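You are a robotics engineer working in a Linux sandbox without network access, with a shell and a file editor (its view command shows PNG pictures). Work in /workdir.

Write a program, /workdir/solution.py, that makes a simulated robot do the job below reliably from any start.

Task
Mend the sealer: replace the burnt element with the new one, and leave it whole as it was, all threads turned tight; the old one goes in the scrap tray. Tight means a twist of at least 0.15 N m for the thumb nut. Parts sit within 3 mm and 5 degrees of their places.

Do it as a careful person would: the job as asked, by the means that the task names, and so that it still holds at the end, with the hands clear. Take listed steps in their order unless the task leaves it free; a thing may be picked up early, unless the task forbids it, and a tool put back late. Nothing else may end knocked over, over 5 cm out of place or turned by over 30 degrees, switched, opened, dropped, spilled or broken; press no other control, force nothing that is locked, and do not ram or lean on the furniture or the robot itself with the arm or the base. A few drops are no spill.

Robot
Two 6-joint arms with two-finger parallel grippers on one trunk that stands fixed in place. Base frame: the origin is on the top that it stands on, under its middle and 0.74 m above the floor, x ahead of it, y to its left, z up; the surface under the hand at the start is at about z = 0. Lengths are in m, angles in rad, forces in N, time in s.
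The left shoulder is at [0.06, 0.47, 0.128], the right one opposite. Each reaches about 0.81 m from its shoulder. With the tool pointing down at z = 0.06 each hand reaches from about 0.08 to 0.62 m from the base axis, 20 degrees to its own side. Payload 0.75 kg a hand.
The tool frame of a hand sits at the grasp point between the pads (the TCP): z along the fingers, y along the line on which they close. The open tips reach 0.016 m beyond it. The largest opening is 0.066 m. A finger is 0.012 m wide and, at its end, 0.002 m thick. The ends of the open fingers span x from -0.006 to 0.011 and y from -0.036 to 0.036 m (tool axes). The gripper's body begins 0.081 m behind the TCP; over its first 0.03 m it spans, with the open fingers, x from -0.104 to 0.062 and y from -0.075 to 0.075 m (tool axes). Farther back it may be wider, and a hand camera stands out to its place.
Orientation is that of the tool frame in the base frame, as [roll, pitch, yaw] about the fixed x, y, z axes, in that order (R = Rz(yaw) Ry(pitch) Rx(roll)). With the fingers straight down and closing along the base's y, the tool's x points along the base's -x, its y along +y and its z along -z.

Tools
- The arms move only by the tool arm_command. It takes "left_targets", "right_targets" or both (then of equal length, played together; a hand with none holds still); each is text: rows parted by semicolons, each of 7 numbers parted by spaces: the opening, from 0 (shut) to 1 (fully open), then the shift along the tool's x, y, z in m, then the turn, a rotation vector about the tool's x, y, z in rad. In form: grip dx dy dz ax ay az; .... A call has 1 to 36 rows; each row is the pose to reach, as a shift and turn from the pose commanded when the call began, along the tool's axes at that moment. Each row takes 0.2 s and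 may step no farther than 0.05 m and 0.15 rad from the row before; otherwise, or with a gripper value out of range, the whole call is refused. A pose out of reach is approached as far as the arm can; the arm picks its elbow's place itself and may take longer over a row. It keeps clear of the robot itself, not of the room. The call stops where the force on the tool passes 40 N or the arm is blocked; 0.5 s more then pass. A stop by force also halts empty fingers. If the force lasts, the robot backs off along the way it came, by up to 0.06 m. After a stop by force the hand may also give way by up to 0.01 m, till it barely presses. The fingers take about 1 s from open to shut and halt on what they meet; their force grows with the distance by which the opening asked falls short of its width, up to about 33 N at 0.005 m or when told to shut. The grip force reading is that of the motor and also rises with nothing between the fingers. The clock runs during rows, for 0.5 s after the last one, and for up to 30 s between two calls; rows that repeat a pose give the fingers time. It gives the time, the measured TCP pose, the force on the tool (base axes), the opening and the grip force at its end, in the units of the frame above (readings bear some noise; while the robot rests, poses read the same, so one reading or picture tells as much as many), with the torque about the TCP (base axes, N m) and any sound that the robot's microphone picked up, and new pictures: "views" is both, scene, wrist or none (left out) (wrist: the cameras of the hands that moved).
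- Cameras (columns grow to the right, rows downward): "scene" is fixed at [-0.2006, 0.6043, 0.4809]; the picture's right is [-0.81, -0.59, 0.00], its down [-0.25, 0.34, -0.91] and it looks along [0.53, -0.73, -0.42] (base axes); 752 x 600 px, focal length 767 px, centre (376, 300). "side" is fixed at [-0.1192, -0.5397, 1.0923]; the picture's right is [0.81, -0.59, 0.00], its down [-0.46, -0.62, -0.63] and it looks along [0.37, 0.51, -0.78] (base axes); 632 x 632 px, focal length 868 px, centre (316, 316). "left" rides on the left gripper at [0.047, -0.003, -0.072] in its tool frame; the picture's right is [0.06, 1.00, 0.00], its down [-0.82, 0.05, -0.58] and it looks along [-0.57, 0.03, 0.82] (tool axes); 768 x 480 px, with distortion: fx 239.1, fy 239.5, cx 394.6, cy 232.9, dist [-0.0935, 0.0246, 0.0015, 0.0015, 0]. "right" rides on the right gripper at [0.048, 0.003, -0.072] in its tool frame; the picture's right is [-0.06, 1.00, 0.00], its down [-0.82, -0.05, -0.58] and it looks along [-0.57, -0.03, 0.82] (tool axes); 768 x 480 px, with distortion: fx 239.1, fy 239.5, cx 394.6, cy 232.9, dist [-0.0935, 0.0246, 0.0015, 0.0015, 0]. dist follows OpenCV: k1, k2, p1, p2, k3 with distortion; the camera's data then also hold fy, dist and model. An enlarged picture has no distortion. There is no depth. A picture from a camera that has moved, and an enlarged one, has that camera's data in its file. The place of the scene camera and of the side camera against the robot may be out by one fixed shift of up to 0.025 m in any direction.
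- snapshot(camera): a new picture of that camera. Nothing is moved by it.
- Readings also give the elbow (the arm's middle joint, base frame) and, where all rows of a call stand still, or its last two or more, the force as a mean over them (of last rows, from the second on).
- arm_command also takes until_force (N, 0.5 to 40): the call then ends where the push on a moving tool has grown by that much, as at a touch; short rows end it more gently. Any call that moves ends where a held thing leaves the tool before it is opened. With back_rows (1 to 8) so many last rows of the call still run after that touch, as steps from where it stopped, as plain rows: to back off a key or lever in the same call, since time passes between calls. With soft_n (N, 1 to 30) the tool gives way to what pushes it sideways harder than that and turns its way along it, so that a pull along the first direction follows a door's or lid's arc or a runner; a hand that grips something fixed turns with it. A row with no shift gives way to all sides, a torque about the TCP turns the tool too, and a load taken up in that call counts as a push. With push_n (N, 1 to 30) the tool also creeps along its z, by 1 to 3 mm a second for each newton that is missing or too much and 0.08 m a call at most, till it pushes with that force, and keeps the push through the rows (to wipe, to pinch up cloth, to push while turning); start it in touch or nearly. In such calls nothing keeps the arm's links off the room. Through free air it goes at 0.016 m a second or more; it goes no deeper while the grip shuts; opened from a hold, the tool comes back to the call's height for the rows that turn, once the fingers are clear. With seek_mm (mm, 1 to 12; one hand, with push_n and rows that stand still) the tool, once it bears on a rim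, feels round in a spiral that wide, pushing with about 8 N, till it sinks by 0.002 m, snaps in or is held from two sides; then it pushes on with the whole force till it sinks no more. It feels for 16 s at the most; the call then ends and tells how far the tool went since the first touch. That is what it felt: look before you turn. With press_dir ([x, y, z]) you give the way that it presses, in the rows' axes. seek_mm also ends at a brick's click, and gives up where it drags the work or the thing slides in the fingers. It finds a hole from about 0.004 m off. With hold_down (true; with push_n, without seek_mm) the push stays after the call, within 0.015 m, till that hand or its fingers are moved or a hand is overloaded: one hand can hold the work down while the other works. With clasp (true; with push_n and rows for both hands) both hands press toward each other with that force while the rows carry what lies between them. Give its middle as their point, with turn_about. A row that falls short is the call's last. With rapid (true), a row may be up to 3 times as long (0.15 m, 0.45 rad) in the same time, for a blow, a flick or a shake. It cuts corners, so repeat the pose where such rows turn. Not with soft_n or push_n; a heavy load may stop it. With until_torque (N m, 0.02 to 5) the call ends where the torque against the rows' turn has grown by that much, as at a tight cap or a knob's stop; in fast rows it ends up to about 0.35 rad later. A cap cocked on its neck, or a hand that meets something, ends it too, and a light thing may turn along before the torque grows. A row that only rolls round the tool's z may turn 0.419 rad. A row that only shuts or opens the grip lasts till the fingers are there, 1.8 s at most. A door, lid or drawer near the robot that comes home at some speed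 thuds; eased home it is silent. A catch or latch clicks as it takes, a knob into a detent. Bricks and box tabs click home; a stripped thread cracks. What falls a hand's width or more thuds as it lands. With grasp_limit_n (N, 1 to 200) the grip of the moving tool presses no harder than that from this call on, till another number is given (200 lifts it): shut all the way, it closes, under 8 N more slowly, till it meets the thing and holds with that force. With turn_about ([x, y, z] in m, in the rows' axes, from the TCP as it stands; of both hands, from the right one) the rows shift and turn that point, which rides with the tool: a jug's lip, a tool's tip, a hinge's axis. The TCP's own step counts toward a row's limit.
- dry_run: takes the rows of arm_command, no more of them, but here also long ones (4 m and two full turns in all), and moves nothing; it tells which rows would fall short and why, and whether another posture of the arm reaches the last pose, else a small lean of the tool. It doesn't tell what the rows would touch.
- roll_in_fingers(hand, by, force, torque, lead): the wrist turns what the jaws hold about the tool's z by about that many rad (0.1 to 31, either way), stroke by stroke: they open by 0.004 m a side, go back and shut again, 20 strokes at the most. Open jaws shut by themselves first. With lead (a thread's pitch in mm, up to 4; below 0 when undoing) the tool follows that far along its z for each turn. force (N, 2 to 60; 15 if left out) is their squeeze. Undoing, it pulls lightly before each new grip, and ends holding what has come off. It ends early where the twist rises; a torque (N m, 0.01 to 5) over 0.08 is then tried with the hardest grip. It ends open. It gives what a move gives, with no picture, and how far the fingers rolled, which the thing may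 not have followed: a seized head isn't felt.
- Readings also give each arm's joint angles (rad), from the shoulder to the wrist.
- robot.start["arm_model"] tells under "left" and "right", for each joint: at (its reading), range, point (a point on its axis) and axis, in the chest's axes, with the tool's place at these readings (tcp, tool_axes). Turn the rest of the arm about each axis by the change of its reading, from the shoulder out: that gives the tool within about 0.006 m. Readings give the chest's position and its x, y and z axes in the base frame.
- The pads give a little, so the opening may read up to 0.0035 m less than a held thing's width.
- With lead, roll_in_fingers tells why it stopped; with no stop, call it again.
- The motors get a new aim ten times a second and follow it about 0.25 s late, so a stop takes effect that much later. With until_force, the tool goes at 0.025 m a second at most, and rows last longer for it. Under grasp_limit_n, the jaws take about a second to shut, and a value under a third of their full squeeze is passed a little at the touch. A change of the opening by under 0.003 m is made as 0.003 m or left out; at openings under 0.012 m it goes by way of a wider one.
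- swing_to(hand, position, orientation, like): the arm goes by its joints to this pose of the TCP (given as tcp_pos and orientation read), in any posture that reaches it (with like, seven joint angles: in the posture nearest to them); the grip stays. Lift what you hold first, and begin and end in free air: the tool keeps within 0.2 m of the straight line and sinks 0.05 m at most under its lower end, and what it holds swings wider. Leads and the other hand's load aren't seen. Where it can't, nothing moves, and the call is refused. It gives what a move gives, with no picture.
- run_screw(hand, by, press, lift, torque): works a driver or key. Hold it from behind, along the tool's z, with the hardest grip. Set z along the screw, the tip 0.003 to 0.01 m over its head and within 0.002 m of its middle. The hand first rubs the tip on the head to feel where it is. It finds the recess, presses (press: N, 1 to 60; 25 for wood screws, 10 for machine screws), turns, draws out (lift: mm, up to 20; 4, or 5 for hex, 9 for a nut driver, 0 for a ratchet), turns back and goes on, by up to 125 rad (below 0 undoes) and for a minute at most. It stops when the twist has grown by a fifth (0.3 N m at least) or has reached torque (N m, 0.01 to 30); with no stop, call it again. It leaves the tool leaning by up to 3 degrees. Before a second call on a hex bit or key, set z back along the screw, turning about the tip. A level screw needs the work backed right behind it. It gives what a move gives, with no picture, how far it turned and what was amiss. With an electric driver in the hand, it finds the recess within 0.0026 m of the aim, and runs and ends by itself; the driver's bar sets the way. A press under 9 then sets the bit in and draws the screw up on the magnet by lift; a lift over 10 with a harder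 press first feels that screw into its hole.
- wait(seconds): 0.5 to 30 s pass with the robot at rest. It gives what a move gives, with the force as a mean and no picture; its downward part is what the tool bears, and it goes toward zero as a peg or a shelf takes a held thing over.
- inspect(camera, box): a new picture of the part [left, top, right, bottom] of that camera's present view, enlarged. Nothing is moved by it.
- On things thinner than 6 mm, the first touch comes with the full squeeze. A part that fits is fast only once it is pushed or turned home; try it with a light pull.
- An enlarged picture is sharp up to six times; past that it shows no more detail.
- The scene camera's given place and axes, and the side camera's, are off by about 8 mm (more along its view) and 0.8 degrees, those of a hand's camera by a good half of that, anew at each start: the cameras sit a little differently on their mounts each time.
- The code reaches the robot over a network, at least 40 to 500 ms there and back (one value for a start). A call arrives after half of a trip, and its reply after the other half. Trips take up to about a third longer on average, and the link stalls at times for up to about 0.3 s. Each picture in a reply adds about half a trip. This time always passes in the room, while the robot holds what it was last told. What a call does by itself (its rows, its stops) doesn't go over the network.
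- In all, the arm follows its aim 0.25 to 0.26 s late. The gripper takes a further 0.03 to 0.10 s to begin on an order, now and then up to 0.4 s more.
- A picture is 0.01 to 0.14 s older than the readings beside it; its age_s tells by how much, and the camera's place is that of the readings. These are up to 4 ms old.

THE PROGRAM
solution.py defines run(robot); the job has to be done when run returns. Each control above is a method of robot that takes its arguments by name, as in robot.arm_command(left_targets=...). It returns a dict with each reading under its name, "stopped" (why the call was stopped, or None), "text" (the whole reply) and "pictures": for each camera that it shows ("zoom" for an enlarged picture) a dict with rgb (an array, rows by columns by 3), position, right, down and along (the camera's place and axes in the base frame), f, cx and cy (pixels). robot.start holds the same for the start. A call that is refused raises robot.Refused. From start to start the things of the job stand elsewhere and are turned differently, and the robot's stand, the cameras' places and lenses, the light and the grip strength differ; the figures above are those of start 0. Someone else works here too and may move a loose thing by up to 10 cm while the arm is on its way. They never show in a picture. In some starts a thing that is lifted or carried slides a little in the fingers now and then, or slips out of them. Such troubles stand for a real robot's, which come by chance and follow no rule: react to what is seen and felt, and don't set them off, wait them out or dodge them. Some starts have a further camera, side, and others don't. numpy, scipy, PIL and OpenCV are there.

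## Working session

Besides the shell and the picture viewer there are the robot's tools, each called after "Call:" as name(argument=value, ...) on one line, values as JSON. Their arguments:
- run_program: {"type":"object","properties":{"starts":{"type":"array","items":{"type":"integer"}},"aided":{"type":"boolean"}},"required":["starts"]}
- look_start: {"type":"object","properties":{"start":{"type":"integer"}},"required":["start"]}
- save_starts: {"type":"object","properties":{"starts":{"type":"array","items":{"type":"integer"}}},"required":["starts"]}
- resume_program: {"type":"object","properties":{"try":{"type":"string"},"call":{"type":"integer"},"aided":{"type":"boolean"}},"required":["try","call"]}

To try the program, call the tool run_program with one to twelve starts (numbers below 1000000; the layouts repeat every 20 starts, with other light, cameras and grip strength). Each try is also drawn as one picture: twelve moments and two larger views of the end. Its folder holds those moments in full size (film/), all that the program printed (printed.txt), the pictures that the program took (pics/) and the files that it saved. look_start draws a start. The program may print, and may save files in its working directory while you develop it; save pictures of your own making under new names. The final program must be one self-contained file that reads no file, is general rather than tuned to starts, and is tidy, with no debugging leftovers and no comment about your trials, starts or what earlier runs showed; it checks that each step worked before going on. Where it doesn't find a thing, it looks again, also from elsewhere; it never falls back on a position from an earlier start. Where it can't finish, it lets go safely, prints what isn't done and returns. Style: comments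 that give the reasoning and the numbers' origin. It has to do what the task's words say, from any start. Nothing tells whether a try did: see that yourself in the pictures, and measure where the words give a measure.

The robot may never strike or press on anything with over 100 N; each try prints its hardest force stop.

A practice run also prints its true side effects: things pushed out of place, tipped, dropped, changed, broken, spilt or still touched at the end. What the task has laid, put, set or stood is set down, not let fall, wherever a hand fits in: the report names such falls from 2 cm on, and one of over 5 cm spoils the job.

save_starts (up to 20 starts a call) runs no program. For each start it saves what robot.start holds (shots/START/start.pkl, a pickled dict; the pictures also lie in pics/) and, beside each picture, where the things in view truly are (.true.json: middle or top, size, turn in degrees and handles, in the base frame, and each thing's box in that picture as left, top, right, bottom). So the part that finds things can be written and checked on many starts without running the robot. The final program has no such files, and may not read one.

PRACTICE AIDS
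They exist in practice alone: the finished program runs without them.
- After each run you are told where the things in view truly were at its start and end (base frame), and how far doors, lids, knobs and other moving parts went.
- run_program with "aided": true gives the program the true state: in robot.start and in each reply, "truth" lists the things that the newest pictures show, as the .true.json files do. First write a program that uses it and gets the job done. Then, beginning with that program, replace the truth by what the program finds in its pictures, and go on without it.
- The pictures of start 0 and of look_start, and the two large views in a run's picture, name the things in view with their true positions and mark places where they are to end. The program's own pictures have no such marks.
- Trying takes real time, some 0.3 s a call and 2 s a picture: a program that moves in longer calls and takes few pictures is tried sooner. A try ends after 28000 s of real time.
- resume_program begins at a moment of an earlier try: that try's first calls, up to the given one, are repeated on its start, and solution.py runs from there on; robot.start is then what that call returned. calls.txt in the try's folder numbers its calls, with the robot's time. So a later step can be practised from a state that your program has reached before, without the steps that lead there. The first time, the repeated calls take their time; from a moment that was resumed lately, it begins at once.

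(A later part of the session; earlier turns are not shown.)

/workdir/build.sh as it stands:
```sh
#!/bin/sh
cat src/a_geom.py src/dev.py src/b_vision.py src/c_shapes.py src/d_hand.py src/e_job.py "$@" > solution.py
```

```bash
cd /workdir && sed -n 1,560p src/e_job.py | cut -c1-170
```

```text
# ---------------------------------------------------------------------------------------------
# The things
# ---------------------------------------------------------------------------------------------

LEANS = -35 * DEG, 45 * DEG  # at which the gripper's housing, and its camera, still clear the table by 2 cm

# How far a part may be from where it was last seen: flat on a known level, flat at any height, anyhow,
# anyhow on the table, and on its thread.
FLAT = spread_of([5 * MM, 5 * MM, 0.7 * MM], np.array([0.3, 0.3, 5]) * DEG)
LEVEL = FLAT + spread_of(8 * MM * Z, 0)
ASKEW = spread_of(5 * MM, 7 * DEG)
ON_TABLE = spread_of([5 * MM, 5 * MM, 1 * MM], 7 * DEG)
ON_THREAD = spread_of([0.2 * MM, 0.2 * MM, 8 * MM], np.array([0.5, 0.5, 12]) * DEG)


# A way to take a part: toward which end, how far off its middle, and with what lean of the tool.
Way = namedtuple('Way', 'end offset lean', defaults=(0.0, 0.0))


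class Fixture:
    """A thing that is not to be handled. The arms keep clear of it, less what `give` allows."""

    def __init__(self, name, boxes, placed=np.eye(4), give=0.0, seen=True):
        self.name, self.boxes, self.pose, self.give, self.seen = name, boxes, placed, give, seen


class Part:
    """A thing that lies somewhere in the sealer's frame, or rides in a hand."""

    swing, blur = 90 * DEG, 2.5 * MM  # through what turn, and how finely, it is searched for
    way, give, lie = Way(0), 0.0, UPRIGHT
    leeway = np.zeros((1, 3))  # by what it may be laid off a spot on the table
    aim = np.zeros(3)  # by what it seems to be off its place when it is truly there
    tries, misses = 4, 0  # how often it is tried on its pins or studs with one grip, and has missed them in all
    dropped = False  # whether it may have fallen
    toppled = False  # whether it has to be laid down and taken again before it is put in its place

    def __init__(self, name, placed, seen=True):
        self.name, self.seen, self.seated = name, seen, False
        self.hand, self.held, self.first_held, self.lying = None, None, None, placed
        self.level = placed[2, 3]  # the height of its top where what it lies on fixes that; None if it lies askew
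        self.tried = []  # the places to look from and the ways to take it that have been tried since it was last held

    @property
    def pose(self):
        return self.lying if self.hand is None else self.hand.tool @ self.held

    @pose.setter
    def pose(self, placed):
        if self.hand is None:
            self.lying = placed
        else:
            self.held = inv(self.hand.tool) @ placed

    @property
    def place(self):
        return self.pose[:3, 3]

    def lowest(self, placed):
        return min(apply(placed, corners_of(low_and_high))[:, 2].min() for low_and_high in self.boxes)

    def lies(self):
        """Each way in which it may lie flat: which face is up, and the height of that."""
        return [(UPRIGHT, level) for level in self.levels]

    def shape(self, placed):
        """The edges to know it by, when it has about this pose."""
        return self.edges

    def expected(self):
        """Where it should be, and the spread of that."""
        if self.hand:
            return self.hand.tool @ self.first_held, self.loose
        if self.level is not None:
            return levelled(self.pose, self.level), FLAT
        if self.lowest(self.pose) > 8 * MM:
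            return self.pose, ASKEW
        to_own_axes = np.kron(np.eye(2), self.pose[:3, :3].T)
        return raised(self.pose, -self.lowest(self.pose)), to_own_axes @ ON_TABLE @ to_own_axes.T

    def guesses(self, placed):
        """Where a fit should begin. Long edges say nothing of a slide along them, or a rocking in the fingers."""
        pivot = pose(-self.way.end * self.way.offset * Y)
        rocked = [pivot @ pose(axes=rot(angle * DEG * X)) @ inv(pivot) for angle in (-3.5, 3.5) if self.hand]
        return [placed @ change for change in [pose(slide * MM * Y) for slide in (0, -4, 4, -9, 9)] + rocked]

    def upright_at(self, placed):
        """The level pose nearest to one."""
        return levelled(placed, placed[2, 3])

    def sightings(self, view, around, radius, swing, hidden):
        """Level poses near one at which a picture shows something like it."""
        edges = self.shape(around)(apply(inv(around), view.camera[:3, 3]))
        return search(view, edges, around, radius, swing, self.blur, hidden)

    def falls(self, placed):
        """How it may lie after a fall, if it was sighted at this level pose."""
        return [placed]

    def looks_upright(self, eye):
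        """Whether, seen from this point in its frame, it looks the same as from over its top."""
        return False

    def hold(self):
        """The tool's pose on the part. The fingers close across it, off its middle and toward one end,
        so that the camera looks down the hole there."""
        return downward([0, -self.way.end * self.way.offset, TIP - self.bite], self.way.end * 90 * DEG)

    def grasp(self, hand):
        """The tool's pose for taking it. A leaning tool rolls the part square to its pads as they shut."""
        middle = pose(self.boxes[0][0, 2] / 2 * Z)
        return self.pose @ middle @ pose(axes=rot(-self.way.lean * Y)) @ inv(middle) @ self.hold()

    def fills(self, gap):
        return abs(gap - self.width) < 4 * MM

    def gripped(self):
        return self.hand is not None and self.hand.opening == 0 and self.fills(self.hand.gap)

    def has_slid(self):
        """Whether it has slid so far in the fingers that it had better be taken anew."""
        return False

    def taken_by(self, hand):
        self.held = self.first_held = inv(self.hold())
        self.hand, self.seated, self.tried = hand, False, []

    def left_at(self, level, seated=False):
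        self.lying, self.hand, self.level, self.seated = self.pose, None, level, seated
        self.way = type(self).way

    def tool_for(self, placed):
        """The tool's pose that brings the held part to a pose."""
        return placed @ inv(self.held)

    def error(self):
        """How far its holes are from their places at the worst, sideways and upward."""
        apart = apply(self.pose, self.holes) - apply(self.seat, self.holes)
        return np.linalg.norm(apart[:, :2], axis=1).max(), apart[:, 2].max()

    def in_place(self):
        sideways, upward = self.error()
        return sideways < 3 * MM and upward < 2.5 * MM and tilt_of(self.pose) < 5 * DEG and self.lie == UPRIGHT


# Of each kind of part: `levels` are the heights that its top may have when it lies flat. `bite` is how far the
# fingertips reach below its top; that is as far as there is room, since things may slide in the fingers. It meets its
# pins or studs at `entry` above its seat, and then goes down by `drop`. `tolerance` is for its shift and turn on the
# way there, and is less than half of the play. `loose` is how far it may sit from its usual place in the fingers.
# `ways` gives each way to take it, with how awkward that is.

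class Tray(Part):
    edges, boxes, levels, blur, holes = staticmethod(tray_edges), TRAY_WALLS, [25 * MM], 5 * MM, None

    def in_place(self):
        return False


class Element(Part):
    """The burnt element, which may go in the tray any way up. Its frame lies in whichever face is up."""

    quality, levels = staticmethod(warm), np.array([13, 70]) * MM
    bite = 7.5 * MM
    seat, holes = flat([0, 0, 73 * MM]), ELEMENT_HOLES
    entry = drop = PIN_TOP - 64 * MM
    aside = flat([24 * MM, 0, 67 * MM])
    loose = spread_of([0.7 * MM, 5 * MM, 3 * MM], np.array([4, 0.7, 0.8]) * DEG)
    tolerance = [0.7 * MM, 0.7 * MM, 2 * MM, 1.2 * DEG, 2 * DEG, 0.45 * DEG]

    @property
    def boxes(self):
        return [ON_EDGE if self.lie == ON_SIDE else ELEMENT]

    @property
    def width(self):
        return 2 * self.boxes[0][1, 0]

    @property
    def opening(self):
        return self.width + 16 * MM

    def edges(self, eye):
        return element_edges(eye, self.quality, self.lie)

    def lies(self):
        """After a fall it may be on the table or in the tray, on its rest, against the sealer, or on top of it."""
        if not self.dropped:
            return super().lies()
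        return [(lie, (level + 5 * (lie == ON_SIDE)) * MM) for level in (10, 25, 45, 69) for lie in LIES]

    def ways(self, hand):
        """Stretched over the sealer, the right elbow comes down by the lever. The other end of the element,
        or a lean of the tool toward the robot, keeps it clear. A fallen one may be free only near an end,
        and only the left hand can turn it over."""
        detour = 6 * (self.lie != UPRIGHT and hand.side == 'right')
        return {Way(end, offset * MM, lean * DEG): abs(lean) / 5 + (offset - 40) / 6 + (end * hand.facing < 0) + detour
                for end in (1, -1) for offset in (40, 70)[:1 + self.dropped] for lean in range(-20, 21, 5)}


class NewElement(Element):
    """The new element has to go in with its ribbon up. If it has fallen otherwise, it is laid on the free strip
    beside the rail so that it juts out over the sealer's front. There a hand can turn it over."""

    quality, levels = staticmethod(light), np.array([25, 9, 70]) * MM
    jutting = np.array([24, 120]) * MM

    def shape(self, placed):
        """Wherever it has fallen, its upper face stands out; its flanks may be as grey as what they lie on."""
        return partial(element_edges, quality=light, lie=self.lie, flanks=not self.dropped or self.hand is not None)

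    def taken_by(self, hand):
        self.toppled = self.lie != UPRIGHT or self.way.offset > 40 * MM
        if self.toppled:  # its ends look alike, so they are named to suit the hand
            self.way = self.way._replace(end=np.sign(hand.facing))
        super().taken_by(hand)

    def stopover(self):
        """If this hand does not reach the front, it lays the bar where the other one can take it."""
        front, middle = (flat([self.jutting[0], y, BODY[1, 2] - self.boxes[0][0, 2]]) for y in (self.jutting[1], 0))
        return front if self.lie != UPRIGHT and self.hand.ease(self.tool_for(front)) > 0.45 else middle

    def ready_to_turn(self):
        return self.lie != UPRIGHT and np.linalg.norm(self.place[:2] - self.jutting) < 12 * MM


class Cover(Part):
    edges, boxes, levels, swing = staticmethod(cover_edges), [CHANNEL, FLANGE], np.array([19, 77]) * MM, 180 * DEG
    width, opening, bite = 25 * MM, 40 * MM, 13 * MM
    seat, holes = flat([0, 0, 77 * MM]), COVER_HOLES
    entry = drop = STUD_TOP - 58 * MM
    aside, leeway = flat([-0.135, 0, 19 * MM]), np.outer([0, 5, 10, 15], X) * MM
    loose = spread_of([0.7 * MM, 5 * MM, 3 * MM], np.array([4, 2, 0.8]) * DEG)
    tolerance = [0.8 * MM, 0.8 * MM, 2 * MM, 1.2 * DEG, 1.5 * DEG, 0.6 * DEG]

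    def ways(self, hand):
        """Where it lies by the trunk, a lean that raises the flange gives the gripper's housing 15 mm more room."""
        return {Way(1, 20 * MM, -lean * DEG): lean for lean in (0, 12)[:1 if self.seated else 2]}


class Nut(Part):
    edges, boxes, levels = staticmethod(nut_edges), [NUT * [0.95, 0.95, 1]], np.array([18, 79, 88]) * MM
    swing, blur, width = 0.0, 5 * MM, 25 * MM
    holes, leeway = np.zeros((1, 3)), np.array([0 * X, 8 * X, 16 * X, -15 * Y, -30 * Y]) * MM
    entry, drop = STUD_TOP - 61 * MM, 4.5 * MM  # the thread begins 4.5 mm below the stud's tip
    aim, tries = np.array([-0.25, -0.15, 0]) * MM, 2  # each miss rocks it in the fingers by a few degrees
    tolerance = [0.55 * MM, 0.55 * MM, 2 * MM, 1.5 * DEG, 1.5 * DEG, 20 * DEG]

    def __init__(self, name, stud, aside):
        self.seat, self.aside, self.tight = flat(stud + 79 * MM * Z), flat([*aside, 18 * MM]), True
        super().__init__(name, self.seat)

    def at_stud(self):
        return np.linalg.norm(self.place - self.seat[:3, 3]) < 15 * MM

    @property
    def opening(self):
        """At its stud, a finger opened any wider would not pass between it and the cover's channel."""
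        return 31 * MM if self.at_stud() else 42 * MM

    @property
    def bite(self):
        """At its stud, the fingers thicken into the channel if their tips go lower than 71 mm."""
        return np.clip(self.place[2] - 71 * MM, 8 * MM, 13 * MM) if self.at_stud() else 13 * MM

    @property
    def loose(self):
        return ASKEW if self.toppled else spread_of([3 * MM, 0.7 * MM, 4 * MM], np.array([1.5, 1.5, 8]) * DEG)

    def lowest(self, placed):
        rims = [radius * ring(24) + height * Z for radius, *heights in (KNOB, COLLAR) for height in heights]
        return apply(placed, np.concatenate(rims))[:, 2].min()

    def askew(self, placed):
        return self.toppled if self.hand else tilt_of(placed) > 12 * DEG

    def shape(self, placed):
        return nut_outline if self.askew(placed) else nut_edges

    def fills(self, gap):
        """A toppled nut may also be held by its ends."""
        return super().fills(gap) or self.askew(self.pose) and 14 * MM < gap < self.width

    def has_slid(self):
        return not self.toppled and np.linalg.norm((self.held - self.first_held)[:3, 3]) > 5 * MM

    def expected(self):
        if self.seated:
            return flat([*self.seat[:2, 3], self.place[2]], yaw_of(self.pose)), ON_THREAD
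        return super().expected()

    def guesses(self, placed):
        turns = (0,) if self.askew(placed) else (0, 10, -10)
        return [placed @ flat([0, 0, 0], turn * DEG) for turn in turns]

    def upright_at(self, placed):
        return flat(apply(placed, KNOB_MIDDLE) - KNOB_MIDDLE)

    def sightings(self, view, around, radius, swing, hidden):
        """However it lies, it shows as a brass spot round the middle of its knob."""
        spot = Edges()
        spot.circle((0, 0, 0), 12 * MM, brass, 24)
        places = search(view, spot, flat(apply(around, KNOB_MIDDLE)), radius, 0, self.blur, hidden)
        return [placed @ pose(-KNOB_MIDDLE) for placed in places[:2]]

    def falls(self, placed):
        """On the rims of collar and knob, on its side, against something, or upside down."""
        turns = [tilt * DEG * axis for tilt, count in ((47, 12), (90, 12), (135, 8), (180, 1)) for axis in ring(count)]
        return [placed @ pose(KNOB_MIDDLE, rot(turn)) @ pose(-KNOB_MIDDLE) for turn in turns]

    def looks_upright(self, eye):
        return unit(eye)[2] < -np.cos(18 * DEG)

    def ways(self, hand):
        """`end` counts twelfths of a turn; a nut on its side is best taken square to its axis, or else by its ends.
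        The farther it has toppled, the farther the tool should lean back, so as to right it. By the sealer's side,
        only a lean reaches it. The left hand only fetches what has rolled out of the right one's reach."""
        def awkward(end, lean):
            best = 0 if tilt < 65 * DEG else 30 * DEG if on_side and end == 6 else LEANS[0]
            best = 0 if on_side and end % 6 == 3 else best
            slant = on_side * (0, 15, 15, 12, 15, 15)[end % 6]
            return abs(end) / 2 + slant + 10 * (lean != best) + 20 * (hand.side == 'left')

        tilt = tilt_of(self.pose)
        on_side = 12 * DEG < tilt < 165 * DEG
        return {Way(end, 0.0, lean): awkward(end, lean) for end in range(-5, 7) for lean in (LEANS[0], 0.0, 30 * DEG)}

    def stopover(self):
        """On the free table, with the tool leaning so as to right it. It then drops into the nearest pose
        in which it can rest; from over 120 degrees that would be upside down again."""
        place = [-0.14, -0.01 if self.hand.side == 'right' else 0.07, 0]
        spots = [downward(place, self.hand.facing, lean) @ self.held for lean in (0, *np.linspace(*LEANS, 17))]
        spot = min(spots, key=lambda spot: min(tilt_of(spot), 120 * DEG))
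        return raised(spot, -self.lowest(spot))

    def hold(self):
        """On two of its flats."""
        return downward([0, 0, TIP - self.bite], 15 * DEG)

    def grasp(self, hand):
        tilt, yaw = tilt_of(self.pose), hand.facing + self.way.end * 30 * DEG
        if tilt < 12 * DEG:
            yaw += wrapped(yaw_of(self.pose) + 15 * DEG, 30 * DEG)
            if self.way.lean == 0:
                return downward(self.place + (TIP - self.bite) * Z, yaw)
        elif tilt < 165 * DEG:
            yaw = np.arctan2(self.pose[1, 2], self.pose[0, 2]) + self.way.end * 30 * DEG
        # The knob's middle comes between the pads, 7 mm from their tips if these stay 3 mm above the ground.
        tool = downward(apply(self.pose, KNOB_MIDDLE), yaw, self.way.lean) @ pose([-2 * MM, 0, 7 * MM - TIP])
        return raised(tool, max(0, self.lowest(self.pose) + 3 * MM - apply(tool, TIP_CORNERS)[:, 2].min()))

    def taken_by(self, hand):
        held = inv(hand.tool) @ self.pose
        self.toppled = tilt_of(self.pose) > 12 * DEG or self.way.lean != 0 or hand.side == 'left'
        super().taken_by(hand)
        if self.toppled:
            self.held = self.first_held = held

    def tool_for(self, placed):
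        """An upright nut may be turned any way; the hand keeps its camera toward its shoulder."""
        turn = 0 if self.toppled else self.hand.facing + np.pi - yaw_of(placed @ inv(self.held))
        return placed @ flat([0, 0, 0], turn) @ inv(self.held)

    def in_place(self):
        """It is on its stud, whether on the thread or not."""
        sideways, upward = self.error()
        return sideways < 3 * MM and upward < 9 * MM and tilt_of(self.pose) < 12 * DEG


# ---------------------------------------------------------------------------------------------
# The job
# ---------------------------------------------------------------------------------------------

ROUGHLY = [1.2 * MM, 1.2 * MM, 2.2 * MM, 2 * DEG, 2 * DEG, 2 * DEG]  # tolerance of a grasp
TRAVEL = 135 * MM  # height of the grasp point at which fingers and load clear the nuts by 2 cm
STROKE = 2.75      # the wrist rolls from -3.05 to 3.05 rad; the rest is kept for finding the nut's flats
OVERSIZE = 3 * MM  # by which the arm's solids are drawn too large
TURNING_PLACES = [(-0.15, -0.1), (-0.05, 0.04), (-0.2, -0.14)]  # between the lever and the trunk
TIGHT = 0.25       # N m: the 0.15 asked for, and three times the scatter of the reading


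class Job:
    def __init__(self, robot):
        self.robot = robot
        self.left, self.right, self.working = Hand(robot, 'left'), Hand(robot, 'right'), None
        self.cover, self.burnt = Cover('cover', Cover.seat), Element('burnt element', Element.seat)
        self.nuts = [Nut('thumb nut at the hinge', STUDS[0], (-0.118, -0.14)),
                     Nut('thumb nut at the front', STUDS[1], (-0.168, -0.14))]
        # Until they have been seen, these two poses only say on which side of the sealer the search begins.
        self.fresh = NewElement('new element', flat([0.13, 0, 0]), seen=False)
        self.tray = Tray('scrap tray', flat([0, 0.24, 0], 90 * DEG), seen=False)
        self.loose = [self.cover, self.burnt, self.fresh, self.tray, *self.nuts]
        self.sealer, self.rest = Fixture('sealer', [BODY]), Fixture('rest', REST, give=14 * MM, seen=False)
        self.trunk = Fixture('trunk', TRUNK, give=-5 * MM)
        self.tall = [Fixture('posts', [POSTS]), Fixture('lever', [LEVER], LEVER_OPEN), self.trunk]
        self.things = [self.sealer, Fixture('rail and studs', FITTINGS, give=14 * MM), self.rest,
                       *self.tall, *self.loose]
        for part in (self.cover, self.burnt, *self.nuts):
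            part.seated = True

    # -- seeing --

    def hidden(self, points, eye, itself=None):
        """Which points other things hide from the eye."""
        def covered(far, placed, boxes, margin):
            far, near = apply(inv(placed), far), apply(inv(placed), eye)
            return np.any([behind(far, near, low - margin, high + margin) for low, high in boxes], 0)

        hidden = [covered(points, thing.pose, thing.boxes, MM * (X + Y))
                  for thing in self.things if thing is not itself and thing.seen and not thing.give]
        # A loose element could be mistaken for the other one, the burnt one for the brown rest and, without its
        # ribbon, either for the rail. So whatever is seen against these is left out, too.
        if isinstance(itself, Element) and itself.hand is None:
            beyond = eye + 9 * (points - eye)
            if itself.lie != UPRIGHT:
                hidden.append(covered(beyond, np.eye(4), [RAIL], 2 * MM))
            for other in [self.burnt] if itself is self.fresh else [self.fresh, self.rest]:
                hidden.append(covered(beyond, other.pose, other.boxes, 7 * MM) & other.seen)
        return np.any(hidden, 0)

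    def in_sight(self, part, placed, whole=None):
        """The part's shape, at about this pose, less the edges that are hidden."""
        def shape(eye):
            edges = (whole or part.shape(placed))(eye)
            return edges.keep(~self.hidden(apply(placed, edges.points), apply(placed, eye), part))
        return shape

    def landmarks(self, eye, with_cover=True):
        """What a hand steers by: the sealer with its tight nuts, and the cover while that sits on it."""
        edges = self.in_sight(self.sealer, np.eye(4), sealer_edges)(eye)
        fixed = [(nut, nut.seat, round_nut_edges) for nut in self.nuts if nut.tight]
        if with_cover and self.cover.seated:
            fixed.append((self.cover, self.cover.pose, cover_edges))
        for part, placed, shape in fixed:
            edges.include(self.in_sight(part, placed, shape)(apply(inv(placed), eye)), placed)
        return edges

    def look(self, hand, with_cover=True):
        """Take a picture and steer by the sealer in it. The view is `steady` if the sealer was found there."""
        def fit_sealer():
            spread = hand.doubt_about(np.eye(4))
            reach = np.clip(3 * np.sqrt(np.trace(spread[:3, :3])) * 239 / view.camera[2, 3], 6, 30)
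            return Fit([view], partial(self.landmarks, with_cover=with_cover), np.eye(4), spread, reach)

        view = hand.view()
        fit, doubt = fit_sealer(), hand.doubt.copy()
        if fit.share < 0.85 and fit.visible > 50:
            hand.jolted(8 * MM)  # perhaps the sealer has been moved
            other = fit_sealer()
            if other.share > 0.85 and other.count > 1.15 * fit.count:
                note('  SEALER MOVED %.2f %d' % (fit.share, fit.count))  # DEV
                fit = other
            else:
                hand.doubt = doubt
        view.steady = fit.share > 0.6 and fit.count > (12 if fit.share > 0.9 else 25)
        old = hand.place  # DEV
        shown('look', view, hand, fit)  # DEV
        if view.steady:
            hand.learn(view, fit)
            self.trunk.pose = hand.base
        note('look', len(LOG) - 1, hand.side[0], '%.2f %d' % (fit.share, fit.count), 'moved', mm(hand.place - old), tl(hand.tool), 'gap %.1f' % (hand.gap * 1e3), sealer_t
        return view

    def fit_part(self, hand, part, view, expected, spread, reach=8, shape=None):
        """The best fit of a part that should be near a pose; a held one is sought where it was last."""
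        placed = part.pose if part.hand else expected
        if not part.hand:
            spread = spread + hand.doubt_about(expected)
        shape = self.in_sight(part, placed, shape)
        fit = best_of(Fit([view], shape, expected, spread, reach, guess) for guess in part.guesses(placed))
        for twin in self.loose:
            if twin is not part and twin.seen and twin.holes is part.holes and \
                    np.linalg.norm(twin.place - fit.pose[:3, 3]) < 12 * MM:
                fit.share = fit.merit = 0
        return fit

    def seek(self, hand, part, view, around, radius, swing, reach):
        """The best fit of a loose part within a radius of a level pose. It is taken to lie flat on that level,
        unless that fits poorly and a fall explains the picture better. The fit's `level` is None then."""
        def best(poses, spread, shape=None):
            return best_of(self.fit_part(hand, part, view, placed, spread, reach, shape) for placed in poses)

        def hidden(points):
            """Beyond the arms' reach stands a leaflet, whose lines look like bars."""
            on_table = points + (points - eye) * points[:, 2:] / (eye[2] - points[:, 2:])
            return self.hidden(points, eye, part) | (on_table[:, 0] > 0.25)

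        eye = view.camera[:3, 3]
        places = part.sightings(view, around, radius, swing, hidden)
        fit = best(places, FLAT)
        fit.level = around[2, 3]
        if fit.share < 0.85:
            other = best(places, LEVEL)
            if other.share < 0.85:
                fallen = best([fall for placed in places for fall in part.falls(placed)], ASKEW)
                note('    flat %.2f %d level %.2f %d fallen %.2f %d' % (fit.share, fit.count, other.share, other.count, fallen.share, fallen.count))  # DEV
                if not part.looks_upright(apply(inv(fallen.pose), eye)) and \
                        fallen.merit > 1.15 * best(places, LEVEL, part.shape(fallen.pose)).merit:
                    other = fallen
            if other.merit > 1.15 * fit.merit:
                fit, other.level = other, None
        return fit

    def look_for_ribbon(self, part, view, known=False):
        """Only its faint ribbon tells that the new element has fallen right side up. Once seen, that is `known`."""
        if part is self.fresh and part.dropped and part.hand is None and part.lie != ON_SIDE and not known:
            shape = self.in_sight(part, part.pose, ribbon_edges)
            ribbon = Fit([view], shape, part.pose, spread_of(0.3 * MM, 0.2 * DEG), 2)
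            note('  ribbon %d of %d' % (ribbon.count, ribbon.visible))  # DEV
            part.lie = UPRIGHT if ribbon.count > 15 else UPSIDE_DOWN

    def measure(self, hand, part, view):
        """See exactly where a part is that is about where it should be."""
        expected, spread = part.expected()
        fit = self.fit_part(hand, part, view, expected, spread)
        fit.level = part.level
        if fit.share < 0.8:
            if part.hand or part.seated:
                hand.jolted(3 * MM * part.seated)
                other = self.fit_part(hand, part, view, expected, spread, 20)
                other.level = part.level
            else:
                other = self.seek(hand, part, view, part.upright_at(expected), 25 * MM, part.swing / 6, 8)
            fit = best_of([fit, other])
        good = fit.share > (0.55 if fit.level is None else 0.62) and fit.count > 25
        shown(part.name, view, None, fit)  # DEV
        old = part.pose  # DEV
        if good:
            part.pose, part.level, part.seen = fit.pose if part.hand else hand.learn(view, fit), fit.level, True
            self.look_for_ribbon(part, view, known=part.lie == UPRIGHT)
        note('  measure' if good else '  MISS', part.name, '%.2f %d' % (fit.share, fit.count), ps(part.pose if good else fit.pose), 'ASKEW' * (fit.level is None), 'moved'
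        return good

    def check(self, hand, *parts):
        """Look, and see that the parts are about where they were. A held part that the lamp's glare hides
        is taken to sit as before, as long as the fingers stand at its width."""
        view = self.look(hand)
        for part in parts:
            if not (view.steady if part is self.sealer else self.measure(hand, part, view) or part.gripped()):
                part.seen = part is self.sealer
                raise Setback(f'the {part.name} is not where it was')

    def find_sealer(self, views, expected, radius):
        """The sealer's level pose in the frame of the views' cameras, or None."""
        top = Edges()
        top.rectangle(*BODY, 0, blue)
        spread = spread_of([0.02, 0.02, 0.01], [0.015, 0.015, 0.1])
        fits = [Fit([view], self.landmarks, raised(placed, -50 * MM), spread, 16) for view in views
                for placed in search(view, top, raised(expected, 50 * MM), radius, 40 * DEG, 7 * MM)]
        best = best_of(fits)
        note('sealer', '%.2f %d' % (best.share, best.count), ps(best.pose))  # DEV
        return levelled(best.pose, 0) if best.share > 0.65 and best.merit > 55 else None

    def vantages(self, hand):
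        """Places to look from that keep clear of the sealer's lever, each with the spot that it sees best."""
        y = -0.04 if hand is self.right else 0.1
        places = [((-0.01, y), downward([-0.02, y, 0.185])),
                  ((-0.13, y), downward([-0.125, y, 0.175])),
                  ((-0.15, y - 0.06), downward([-0.16, y - 0.06, 0.15], hand.facing)),
                  ((0.14, y), downward([0.03, y, 0.15], 0, 30 * DEG)),
```

```bash
cd /workdir && sed -n 561,860p src/e_job.py | grep -v '# DEV' | cut -c1-170
```

```text
                  ((0.15, y - 0.06), downward([0.08, y + 0.04, 0.15], -60 * DEG)),
                  ((0.15, y + 0.12), downward([0.04, y + 0.04, 0.15], 45 * DEG, 20 * DEG))]
        if hand is self.right:
            places += [((-0.16, -0.22), downward([-0.17, -0.22, 0.15], hand.facing)),
                       ((-0.13, 0.12), downward([-0.14, 0.08, 0.175]))]
        else:
            places += [((0, 0.22), downward([0.02, 0.22, 0.18], -90 * DEG)),
                       ((0, 0.33), downward([0.02, 0.33, 0.18], -90 * DEG))]
        return [(spot, hand.within_reach(goal)) for spot, goal in places]

    def survey(self, hand):
        """Bring a hand over the sealer and find out where it is."""
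        for _, goal in self.vantages(hand)[:4]:
            self.travel(hand, goal, FULL_GAP if hand.opening > 0 else None)
            hand.anchor()
            found = self.find_sealer([hand.view()], np.eye(4), 0.14)
            if found is not None:
                hand.rebase(found)
                self.trunk.pose = hand.base
                if self.look(hand).steady:
                    return
        raise Setback('the sealer cannot be seen')

    def spot(self, hand, part, near, radius, lies):
        """Look whether a lost part lies within a radius of a point of the table's plane, in one of the given ways."""
        view, fits = self.look(hand), []
        for lie, level in lies:
            part.lie, around = lie, flat([*near, level], 90 * DEG if part is self.tray else 0)
            fits.append(self.seek(hand, part, view, around, radius, part.swing, 5))
            fits[-1].lie = lie
            if lie == UPRIGHT and fits[-1].share > 0.85 and fits[-1].count > 0.7 * len(part.edges(Z).points):
                break
        fit = best_of(fits)
        part.lie = fit.lie
        if fit.share > 0.7 and fit.count > 0.45 * len(part.edges(Z).points):
            part.pose, part.level, part.seen = hand.learn(view, fit), fit.level, True
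            self.look_for_ribbon(part, view)
            part.seated = part.in_place()
            if part is self.fresh and not self.rest.seen:
                self.rest.pose, self.rest.seen = levelled(part.pose, 0), True
        return part.seen

    def find(self, part, hand):
        """If a part has been lost from sight, look for it from one place after another, the nearest first,
        and then with the other hand."""
        def remoteness(vantage):
            return part.tried.count(vantage[0]) + np.linalg.norm(vantage[0] - part.place[:2])

        if part.seen:
            return
        for seeker in (hand, self.left if hand is self.right else self.right)[:1 if self.load() else 2]:
            self.use(seeker)
            for near, goal in sorted(self.vantages(seeker), key=remoteness):
                if self.route_to(seeker, goal, FULL_GAP)[1] < 0:
                    continue
                self.travel(seeker, goal, FULL_GAP if seeker.opening > 0 else None)
                if self.spot(seeker, part, near, 0.18, part.lies()):
                    part.tried.append(near)
                    return
        part.dropped = True
        raise Setback(f'the {part.name} cannot be found')

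    # -- handling --

    def room_at(self, hand, q, gap, things, loaded=True):
        """How far the arm, with its load or without, keeps from things at these joint angles."""
        solids = hand.solids(q, gap)
        for part in self.loose:
            if loaded and part.hand is hand:
                solids += [apply(hand.tool_at(q) @ part.held, corners_of(low_and_high)) for low_and_high in part.boxes]
        return min(thing.give + clearance(apply(inv(thing.pose), solid), low_and_high)
                   for thing in things if thing.seen for solid in solids for low_and_high in thing.boxes)

    def route_to(self, hand, goal, gap):
        """Up, across and down to a pose. Where that passes too near the tall things, the hand goes round by the free
        table and turns there. Gives the route, and the room along it."""
        def shifted(tool, x, y):
            return pose([x, y, tool[2, 3]], tool[:3, :3])

        height = max(TRAVEL, min(hand.place[2], goal[2, 3]))
        first, last = (raised(tool, max(0, height - tool[2, 3])) for tool in (hand.tool, goal))
        up, down = [first] * int(hand.place[2] < height - 5 * MM), [last] * int(goal[2, 3] < height - 5 * MM) + [goal]
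        detours = [[shifted(first, x, y), shifted(last, x, y)] for x, y in TURNING_PLACES]
        detours += [[shifted(first, a[0, 3], first[1, 3]), a, b, shifted(last, b[0, 3], last[1, 3])]
                    for a, b in detours]
        best = None, -1
        for detour in [[]] + detours:
            goals = [hand.within_reach(tool) for tool in up + detour + down]
            if all(hand.ease(tool) for tool in goals):
                route = hand.route(goals)
                rooms = [self.room_at(hand, q, gap, self.tall) for q in route]
                if min(rooms) > best[1] + 1 * MM:
                    best = route, min(rooms)
                if best[1] > min(8 * MM, rooms[0], rooms[-1]) - 1 * MM:
                    break
        return best

    def travel(self, hand, goal, opening=None):
        gap = opening or hand.gap
        route, room = self.route_to(hand, goal, gap)
        if room < min(0, self.room_at(hand, hand.q, gap, self.tall)) - OVERSIZE:
            raise Setback(f'the {hand.side} hand has no clear way to where it has to go')
        hand.follow(route, opening)

    def park(self, hand):
        aside = downward([-0.14, -0.16, 0.19], 90 * DEG) if hand is self.right else downward([-0.1, 0.32, 0.22])
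        self.travel(hand, aside)

    def use(self, hand):
        """One hand works at a time, and the other waits out of its way."""
        if hand is not self.working:
            self.park(self.working)
            self.working = hand
            self.survey(hand)
        return hand

    def room(self, hand, tool, part):
        """How far the arm keeps from all other things when it takes a part with this pose of the tool;
        little or less if it can hardly reach it."""
        q = hand.joints_for(tool)
        if q is None:
            return -1
        play = min(q[ELBOW] - 0.35, hand.chain.range[ROLL, 1] - abs(q[ROLL]) - 0.05)  # 0.2 rad of it count as 16 mm
        others = [thing for thing in self.things if thing is not part]
        return min(0.08 * play, self.room_at(hand, q, part.opening, others, loaded=False))

    def choose_grasp(self, part, hands):
        """Of the grasps with room enough, the plainest that the arm can get to. Gives the hand for it, and the room."""
        def merit(option):
            hand, part.way, awkward = option
            room = min(self.room(hand, raised(part.grasp(hand), height), part) for height in (0, 45 * MM))
            awkward += (hand is not self.working) + 3 * part.tried.count(part.way) + 30 * (room < 0)
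            return min(room, 15 * MM) - awkward * MM, room

        def open_to(hand):
            route, room = self.route_to(self.use(hand), part.grasp(hand), part.opening)
            return room > 0 and hand.gets_through(route)

        for choice in sorted(((hand, *way) for hand in hands for way in part.ways(hand).items()), key=merit)[::-1]:
            hand, room = choice[0], merit(choice)[1]
            if room < 1 * MM or open_to(hand):
                return hand, room
        raise Setback(f'no hand can get to the {part.name}')

    def draw_clear(self, hand, part):
        """The fingers are too thick to close on a long part that lies by the sealer's side. Turned across it and
        leaning until their edge is plumb, they are slim enough to press on its top and draw it away."""
        yaw = wrapped(yaw_of(part.pose), np.pi)
        across = rot(yaw * Z) @ X
        side = np.sign(across @ (part.place - BODY.mean(0)))

        def pressing(height):
            lean = (-12 if side > 0 else 20) * DEG
            return downward(part.place + height * Z, yaw, lean) @ pose(-TIP_CORNERS[:2].mean(0))

        self.travel(hand, pressing(60 * MM), 15 * MM)
        self.check(hand, part)
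        hand.move(pressing(10 * MM), step=10 * MM)
        self.check(hand, part)
        # The knuckles stand out by 40 mm from the pads at the height of the sealer's top.
        away = pose(side * max(15 * MM, 48 * MM + part.opening / 2 - outside(part.place, BODY)) * across)
        hand.move(pressing(-5 * MM), away @ pressing(-5 * MM), away @ pressing(15 * MM), step=4 * MM)
        part.seen = False

    def turn_over(self, hand, bar):
        """Take the bar's jutting end with the tool slanting 45 degrees away from the robot, and swing it to 45 degrees
        toward it. That turns the bar by a quarter, and the pads by another 45 degrees as they square it up. Let go,
        it falls onto the next face or the one after it, so a look tells whether it has to be turned again."""
        def slanting(angle, middle, yaw=0.0):
            end = flat(middle, yaw) @ pose(70 * MM * Y, rot(angle * DEG * Y))
            return end @ downward((TIP - 6.5 * MM) * Z, -90 * DEG)

        def grasp():
            return slanting(45, apply(bar.pose, bar.boxes[0].mean(0)), wrapped(yaw_of(bar.pose), np.pi))

        self.travel(hand, raised(grasp(), 45 * MM), 50 * MM)  # opened so wide, the lower finger passes beside the bar
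        for height in (20 * MM, 0):
            self.check(hand, bar)
            hand.move(raised(grasp(), height), step=6 * MM)
        hand.settle(hand.must_reach(grasp()), ROUGHLY)
        hand.grip(0)
        bar.seen = False
        middle = np.array([bar.jutting[0] + 2 * MM, bar.place[1], BODY[1, 2] + 9 * MM])  # its edges just clear the top
        hand.move(*[raised(slanting(angle, middle), 10 * MM) for angle in (45, 0, -45)], step=6 * MM)
        self.look(hand)
        hand.move(slanting(-45, middle), step=4 * MM)
        hand.settle(hand.must_reach(slanting(-45, middle)), ROUGHLY)
        hand.grip(50 * MM)
        hand.jolted()
        hand.move(hand.tool @ pose(-35 * MM * Z), step=8 * MM)
        self.travel(hand, downward(middle + [0, 0.01, 0.08], -90 * DEG), FULL_GAP)  # its flanks do not show from here
        self.spot(hand, bar, middle[:2], 30 * MM, [(lie, (67 + 5 * (lie == ON_SIDE)) * MM) for lie in LIES])

    def let_go(self, hand, part, level):
        hand.grip(part.opening)
        part.left_at(level, part.seated)
        hand.jolted()
        hand.sink(-part.bite - 8 * MM, 4 * MM)

    def close_on(self, hand, part):
        """Bring the open fingers round a part, looking at it all the way, and shut them. If it has been moved
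        meanwhile, or lies otherwise than it seemed, this is broken off, and False is given."""
        def as_planned():
            self.check(hand, part)
            change = abs(twist(planned, part.grasp(hand)))
            return change[:3].max() < 12 * MM and max(*change[3:], abs(tilt_of(part.pose) - tilt)) < 35 * DEG

        planned, tilt, hover = part.grasp(hand), tilt_of(part.pose), part.bite + 9 * MM
        self.travel(hand, raised(planned, 45 * MM), part.opening)
        if not as_planned():
            return False
        hand.move(hand.tool_at(hand.over(part.grasp(hand), hover)), step=10 * MM)
        if not as_planned():
            return False
        hand.settle(hand.over(part.grasp(hand), hover), ROUGHLY)
        hand.sink(hand.place[2] - part.grasp(hand)[2, 3], 3 * MM)
        # From this near, fingers and glare may hide the part; then the last sight of it stands.
        if self.measure(hand, part, self.look(hand)) and np.linalg.norm((part.grasp(hand) - planned)[:3, 3]) > 15 * MM:
            return False
        hand.settle(hand.must_reach(part.grasp(hand)), ROUGHLY)
        if np.linalg.norm(hand.place - part.grasp(hand)[:3, 3]) > 8 * MM:
            raise Setback(f'the fingers do not get round the {part.name}')
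        hand.grip(0)
        hand.jolted()
        if not part.fills(hand.gap):
            raise Setback(f'the fingers missed the {part.name}')
        return True

    def lift(self, hand, part, height):
        part.taken_by(hand)
        hand.sink(-height)
        hand.move(raised(hand.tool, 15 * MM), step=8 * MM)
        self.check(hand, part)

    def take(self, part, *hands):
        """Have a part upright in one of the hands, wherever and however it lies now."""
        for _ in range(12):
            if part.hand is not None and not part.toppled:
                return part.hand
            if part.hand is not None:
                self.set_down(part.hand, part, part.stopover())
            self.find(part, hands[0])
            if part is self.fresh and part.ready_to_turn():
                self.turn_over(self.use(self.left), part)
                continue
            hand, room = self.choose_grasp(part, hands)
            by_the_wall = part.lowest(part.pose) < 8 * MM and outside(part.place, BODY) < 55 * MM
            if room < 1 * MM and part.way.offset and by_the_wall:
                self.draw_clear(self.use(hand), part)
            elif room < -OVERSIZE:
                part.seen = False
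                raise Setback(f'no hand has room to take the {part.name}')
            else:
                part.tried.append(part.way)
                if self.close_on(self.use(hand), part):
                    self.lift(hand, part, part.entry + 3 * MM)
                    if part.has_slid():
                        hand.sink(part.lowest(part.pose) - part.lowest(part.lying) + 0.5 * MM)
                        self.let_go(hand, part, part.level)
                else:
                    part.tried.pop()
        raise Setback(f'the {part.name} does not come upright into the hand')

    def set_down(self, hand, part, spot, *beside):
        """Lay a held part at a spot. If it goes in the tray, the spot is given in the tray's frame."""
        def goal():
            return levelled(beside[0].pose, 0) @ spot if beside else spot

        def merit(shift):
            """If the sealer stands near the robot, the strip between the two is hardly wider than the gripper."""
            room = self.room(hand, part.tool_for(pose(shift) @ goal()), part)
            return min(room, 7 * MM) - 0.05 * np.linalg.norm(shift)

        spot = pose(max(part.leeway, key=merit)) @ spot
        self.travel(hand, raised(part.tool_for(goal()), TRAVEL - 25 * MM))
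        self.check(hand, part, *beside)
        hand.move(raised(part.tool_for(goal()), 30 * MM))
        self.check(hand, part)
        hand.move(hand.tool_at(hand.over(part.tool_for(goal()), 9 * MM)), step=7 * MM)
        hand.sink(part.lowest(part.pose) - part.lowest(spot) + 0.5 * MM)
        tips_over = part.toppled and part in self.nuts
        self.let_go(hand, part, None if tips_over else spot[2, 3])
        hand.move(raised(hand.tool, 70 * MM))
        if tips_over:
            part.seen = False
        else:
            self.check(hand, *beside, part)
```

```bash
cd /workdir && sed -n 861,1120p src/e_job.py | cut -c1-190; cat src/f_run.py; cat res.sh n.sh f.sh; cat x6.py
```

```text
    def place_cover(self, hand):
        """The cover shifts by a millimetre in its holes. To serve as a landmark, it is measured against the others."""
        hand.jolted(3 * MM)
        view = self.look(hand, with_cover=False)
        if view.steady:
            self.measure(hand, self.cover, view)

    def mount(self, hand, part):
        """Lower a held part over its pins or studs. After two misses, the aim is tried a little to each side.
        If it does not go on, it is laid aside to be taken anew."""
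        for _ in range(part.tries):
            nudge = (0 * X, 0 * X, -X, Y, -Y, X)[part.misses % 6] * 0.8 * MM
            entry = pose(part.aim + nudge) @ raised(part.seat, part.entry)
            above = raised(part.tool_for(entry), 42 * MM)
            if part is self.cover:  # from right above, it hides most of the sealer
                self.travel(hand, pose(-65 * MM * X) @ above)
                self.look(hand)
            self.travel(hand, above)
            if part is self.nuts[1]:
                self.place_cover(hand)
            elif part is not self.cover:
                hand.jolted(3 * MM)
            self.check(hand, self.sealer, part)
            hand.move(hand.tool_at(hand.over(part.tool_for(entry), 8 * MM)), step=8 * MM)
            for _ in range(6):
                self.check(hand, self.sealer, part)
                before = hand.q
                hand.settle(hand.over(part.tool_for(entry), 6 * MM), part.tolerance, part.held[:3, 3])
                if hand.q is before:
                    break
            gap = part.place[2] - entry[2, 3]
            note('  aim', ps(inv(entry) @ hand.tool_at(hand.sunk(hand.q, gap)) @ part.held), 'hover', mm(gap))  # DEV
            hand.sink(gap + part.drop + 2 * MM, 1.5 * MM)
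            hand.jolted()
            self.check(hand, part)
            left = part.error()[1] - (part.entry - part.drop)
            note('  mounted' if left < 0.55 * part.drop else '  NOT MOUNTED', mm(left), hand.force)  # DEV
            if left < min(0.55 * part.drop, 4 * MM):
                return
            part.misses += 1
            hand.sink(-part.drop - 4 * MM)
        self.set_down(hand, part, part.aside)
        raise Setback(f'the {part.name} does not go on')

    def put_on(self, part, *hands):
        """Put the element or the cover in its place, and see that it sits there once it is let go."""
        self.find(part, hands[0])
        if not part.seated:
            hand = self.take(part, *hands)
            self.mount(hand, part)
            self.let_go(hand, part, part.seat[2, 3])
        self.check(self.working, part)
        note('  seated', mm(part.error()))  # DEV
        part.seated = part.in_place()
        if not part.seated:
            raise Setback(f'the {part.name} does not sit in its place')

    # -- turning nuts --

    def close_on_seated(self, hand, nut):
        nut.way = Way(0)
        if not self.close_on(self.use(hand), nut):
            raise Setback(f'the {nut.name} sits otherwise than it seemed')
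        nut.tight = False

    def regrip(self, hand, nut, angle):
        """Open, roll the wrist back to about a joint angle, see where the nut has got to, and take it by its flats."""
        hand.grip(nut.opening)
        hand.roll(angle)
        hand.jolted()
        if not self.measure(hand, nut, hand.view(nut.place, 140)):
            hand.roll(angle / 2)  # the lamp's glare may be off the nut from another side
            self.check(hand, nut)
        wanted = hand.must_reach(nut.grasp(hand))
        wanted[ROLL] = angle + wrapped(wanted[ROLL] - angle, 30 * DEG)
        hand.roll(wanted[ROLL])
        hand.settle(wanted, ROUGHLY)
        hand.grip(0)
        note('  nut in tool', mm(apply(inv(hand.tool), nut.place)), 'gap', mm(hand.gap))  # DEV
        if not nut.fills(hand.gap):
            raise Setback(f'the fingers missed the {nut.name}')

    def comes_off(self, hand, nut):
        """End a stroke in a light pull, 4 mm of the arm's spring. The thread lets the hand rise by 1 mm at most,
        unless the sealer's light front comes up too; that reads as 12 to 15 N, and a free nut as 2 to 8 N of friction.
        A nut that follows easily and is seen to part from the sealer is in the hand; otherwise the hand comes down."""
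        hand.roll(1.3 - STROKE)
        before, height = hand.q, hand.place[2]
        hand.roll(-STROKE, -1, -4 * MM, 0.14)
        note('  pull: rose', mm(hand.place - hand.tool_at(before)[:3, 3]), hand.force)  # DEV
        if hand.place[2] > height + 1.2 * MM and hand.force[2] > -11:
            hand.sink(-4 * MM)
            belief = hand.state, hand.doubt.copy()
            hand.jolted(rise=5 * MM)
            nut.taken_by(hand)
            self.check(hand, nut)
            free = nut.error()[1] > 8.5 * MM
            note('  over seat', mm(nut.error()[1]), hand.force)  # DEV
            hand.state, hand.doubt = belief
            if free:
                return True
            nut.hand, nut.seated = None, True
        hand.follow([np.r_[before[:ROLL], hand.q[ROLL]]])
        return False

    def unscrew(self, hand, nut):
        """A stroke raises the nut by 0.9 mm, until it runs off its thread 6.3 mm above its seat.
        Let go there it might topple, so each of the last strokes tries whether it is free."""
        for _ in range(14):
            note('heights', mm(nut.error()[1]))  # DEV
            if nut.error()[1] < 5.4 * MM:
                hand.roll(-STROKE)
            elif self.comes_off(hand, nut):
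                return self.lift(hand, nut, 5 * MM)
            self.regrip(hand, nut, STROKE)
        raise Setback(f'the {nut.name} does not come off')

    def screw_down(self, hand, nut):
        """Whole strokes, and short steps over the last 2.6 mm: the twist rises by 0.1 N m in 0.1 rad once the nut is
        home, and at about 0.55 N m the pads ride over its corners."""
        idle = np.median(hand.idle_twists)
        for _ in range(14):
            if nut.error()[1] > 2.6 * MM:
                hand.roll(STROKE, 1, 1 * MM)
                note('  stroke twist %.2f idle %.2f' % (hand.twist, idle))  # DEV
            else:
                twists = []  # DEV
                while hand.q[ROLL] < STROKE:
                    hand.roll(hand.q[ROLL] + (0.1 if hand.twist - idle > 0.07 else 0.25), 0.5)
                    twists.append(hand.twist)  # DEV
                    if hand.twist - idle > TIGHT:
                        note('twists', np.round(twists, 2))  # DEV
                        nut.tight = True
                        return self.let_go(hand, nut, nut.place[2])
            self.regrip(hand, nut, -STROKE)
        raise Setback(f'the {nut.name} does not get tight')

    # -- the steps: each can be begun again from wherever a setback has left things --

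    def find_the_sealer(self):
        pictures = self.robot.start['pictures']
        for _ in range(3):
            found = self.find_sealer([View(picture) for picture in pictures.values()], flat([0.3, 0, 0]), 0.2)
            if found is not None:
                for hand in (self.left, self.right):
                    hand.rebase(found)
                self.working, self.trunk.pose = self.left, inv(found)
                return
            for hand in (self.left, self.right):
                hand.move(downward([0.16, hand.place[1], max(hand.place[2], 0.2) + 0.02]))
            pictures = {camera: self.robot.snapshot(camera=camera)['pictures'][camera] for camera in pictures}
        raise Setback('the sealer cannot be seen')

    def get_ready(self):
        """The black fingers show best against the bare table."""
        for hand, y in ((self.left, 0.25), (self.right, -0.05)):
            hand.anchor()
            for x, yaw in ((-0.14, 0), (-0.17, 0), (-0.14, hand.facing)):
                self.travel(hand, downward([x, y, 0.2], yaw), FULL_GAP)
                if hand.find_fingers():
                    break
            else:
                raise Setback(f'the {hand.side} camera does not show its fingertips')
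        self.check(self.use(self.right), self.sealer, self.cover)

    def take_nut_off(self, nut):
        hand = self.right
        self.find(nut, hand)
        if nut.seated:
            self.close_on_seated(hand, nut)
            self.unscrew(hand, nut)
        self.set_down(self.take(nut, hand, self.left), nut, nut.aside)

    def take_cover_off(self):
        self.set_down(self.take(self.cover, self.right), self.cover, self.cover.aside)

    def scrap_element(self):
        def in_tray():
            corners = apply(inv(self.tray.pose) @ self.burnt.pose, corners_of(self.burnt.boxes[0]))
            return self.burnt.hand is None and (abs(corners[:, :2]) < TRAY[1, :2]).all() and (corners[:, 2] < 0).all()

        for part in (self.tray, self.burnt):
            self.find(part, self.left)
        if not in_tray():
            hand = self.take(self.burnt, self.left)
            self.set_down(hand, self.burnt, flat([0, 0, TRAY_FLOOR - self.burnt.lowest(np.eye(4))]), self.tray)
        if not in_tray():
            raise Setback('the burnt element is not in the tray')

    def put_nut_on(self, nut):
        hand = self.right
        self.find(nut, hand)
        if not nut.seated:
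            nut.tight = False
            self.mount(self.take(nut, hand, self.left), nut)
            off_axis = np.linalg.norm(apply(nut.held, [0 * Z, NUT[0] * Z])[:, :2], axis=1).max()
            nut.left_at(nut.place[2], seated=True)
            if off_axis > 3 * MM:  # it has slid in the fingers, and the wrist would crank it round the stud
                self.regrip(hand, nut, hand.q[ROLL])
        elif not nut.tight:
            self.close_on_seated(hand, nut)
        if not nut.tight:
            self.screw_down(hand, nut)
        self.travel(self.use(hand), self.vantages(hand)[0][1], FULL_GAP)
        self.place_cover(hand)
        self.check(hand, nut)
        note('  tight at', mm(nut.error()))  # DEV
        if nut.error()[1] > 2 * MM:
            nut.tight = False
            raise Setback(f'the {nut.name} is not down on the cover')

    def steps(self):
        return [('find the sealer', self.find_the_sealer),
                ('get the hands ready', self.get_ready),
                ('find the new element', partial(self.find, self.fresh, self.right)),
                *[(f'take off the {nut.name}', partial(self.take_nut_off, nut)) for nut in self.nuts],
                ('take off the cover', self.take_cover_off),
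                ('put the burnt element in the scrap tray', self.scrap_element),
                ('put in the new element', partial(self.put_on, self.fresh, self.right, self.left)),
                ('put the cover back', partial(self.put_on, self.cover, self.right)),
                *[(f'screw the {nut.name} back on', partial(self.put_nut_on, nut)) for nut in self.nuts[::-1]],
                ('take the hands clear', lambda: self.park(self.working))]

    # -- when something has gone wrong --

    def load(self):
        """The part that the working hand still holds. One that has slipped out has to be looked for."""
        for part in self.loose:
            if part.hand is not None:
                if part.gripped():
                    return part
                part.left_at(None)
                part.seen, part.dropped = False, True
        return None

    def recover(self):
        """Come clear of whatever the hand is at, and find the sealer again."""
        hand = self.working
        if hand is not None:
            hand.take(self.robot.wait(seconds=1))
            hand.bias[:] = 0  # it may have been learnt while the hand bore on something
            if self.load() is None and hand.opening == 0:
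                hand.grip(min(hand.gap + 7 * MM, 31 * MM))
            if hand.place[2] < TRAVEL:
                hand.sink(-15 * MM)
            self.survey(hand)

    def give_up(self):
        """Lay down what is held, and take the hand clear."""
        if self.working is not None:
            for step in (self.recover,
                         lambda: self.load() and self.set_down(self.working, self.load(), self.load().aside),
                         lambda: self.park(self.working)):
                try:
                    step()
                except (Setback, self.robot.Refused) as trouble:
                    print(f'While stopping: {trouble}.')


ATTEMPTS = 12  # of each step


def run(robot):
    job = Job(robot)
    steps = job.steps()
    for number, (what, step) in enumerate(steps):
        for attempt in range(ATTEMPTS):
            try:
                if attempt:
                    job.recover()
                step()
                break
            except (Setback, robot.Refused) as trouble:
                print(f'Could not {what}: {trouble}.')
        else:
            job.give_up()
            print('Not done:', '; '.join(what for what, _ in steps[number:]) + '.')
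            return
    print('The sealer is mended.')
#!/bin/sh
# res.sh [ck [lost-expr]] : build solution.py for a resume
f=None; l=None; [ -n "$1" ] && f="'/workdir/runs/$1.pkl'"; [ -n "$2" ] && l="'$2'"
sed "s#^FROM=.*#FROM=$f#; s#^LOST=.*#LOST=$l#" ${3:-x6.py} > my/drv.py; sh build.sh my/drv.py
#!/bin/sh
# n.sh run [width] : the notes, short
grep -v "settle\|CLOSE\|^anchor" runs/$1*/notes.txt -h | sed 's/thumb nut at the /nut_/; s/  measure /  m /; s/ element/_el/; s/-0\.0\b/0/g; s/\b0\.0\b/0/g; s/\.0\b//g' | cut -c1-${2:-165}
#!/bin/sh
# f.sh run [width]: the notes without the weak finds and plain looks
./n.sh $1 ${2:-150} | grep -v "^    flat" | awk '/  find /{ if ($0 ~ /\] (0\.[89][0-9]|1\.00|1) /) print; next} /^look/{ if ($0 ~ /SEALER/) print; next} {print}'

FROM=None
LOST=None
LAST=99
new_element_edges=burnt_element_edges=None
def shim(job,robot):
    if not hasattr(job,'rest'):
        new=Job(robot)
        for o,n in zip(job.loose,new.loose):
            n.__dict__.update({k:v for k,v in o.__dict__.items() if k in ('hand','held','first_held','lying','level','seen','seated','tight')})
        new.left,new.right,new.working=job.left,job.right,job.working
        job.__dict__=new.__dict__; job.trunk.pose=job.right.from_base
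    if LOST:
        h=job.working; h.take(robot.wait(seconds=.5)); h.commanded,h.anchored,h.opening=h.read,False,0
        p=eval(LOST); p.seen=p.seated=False; p.level=None; job.recover()
def run(robot):
    k=0
    if FROM: robot,(job,k)=load(FROM,robot); shim(job,robot); k+=(k>=2 and ('/040_' in FROM or '/042_' in FROM))
    else: robot=Counted(robot); job=Job(robot)
    steps=job.steps()
    try:
        for i in range(k,min(LAST,len(steps))):
            what,step=steps[i]; note('=====',what,'pic',len(LOG))
            for attempt in range(6):
                try:
                    if attempt: job.recover()
                    step(); break
                except (Setback,robot.Refused) as e:
                    print('SETBACK',what,':',str(e)[:90],'call',robot.n); note('SETBACK',e,'call',robot.n)
                    keep('scene',robot.snapshot(camera='scene')['pictures']['scene'],{})
            else:
                job.give_up(); print('NOT DONE',what); return
            save(str(i+1),robot,[job,i+1])
        print('DONE')
    finally: dump()
```

```bash
cd /workdir && cp solution.py solution_090.py && rm -rf src_090 && cp -r src src_090 && ./res.sh && tail -3 solution.py
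```

```text
            save(str(i+1),robot,[job,i+1])
        print('DONE')
    finally: dump()
```

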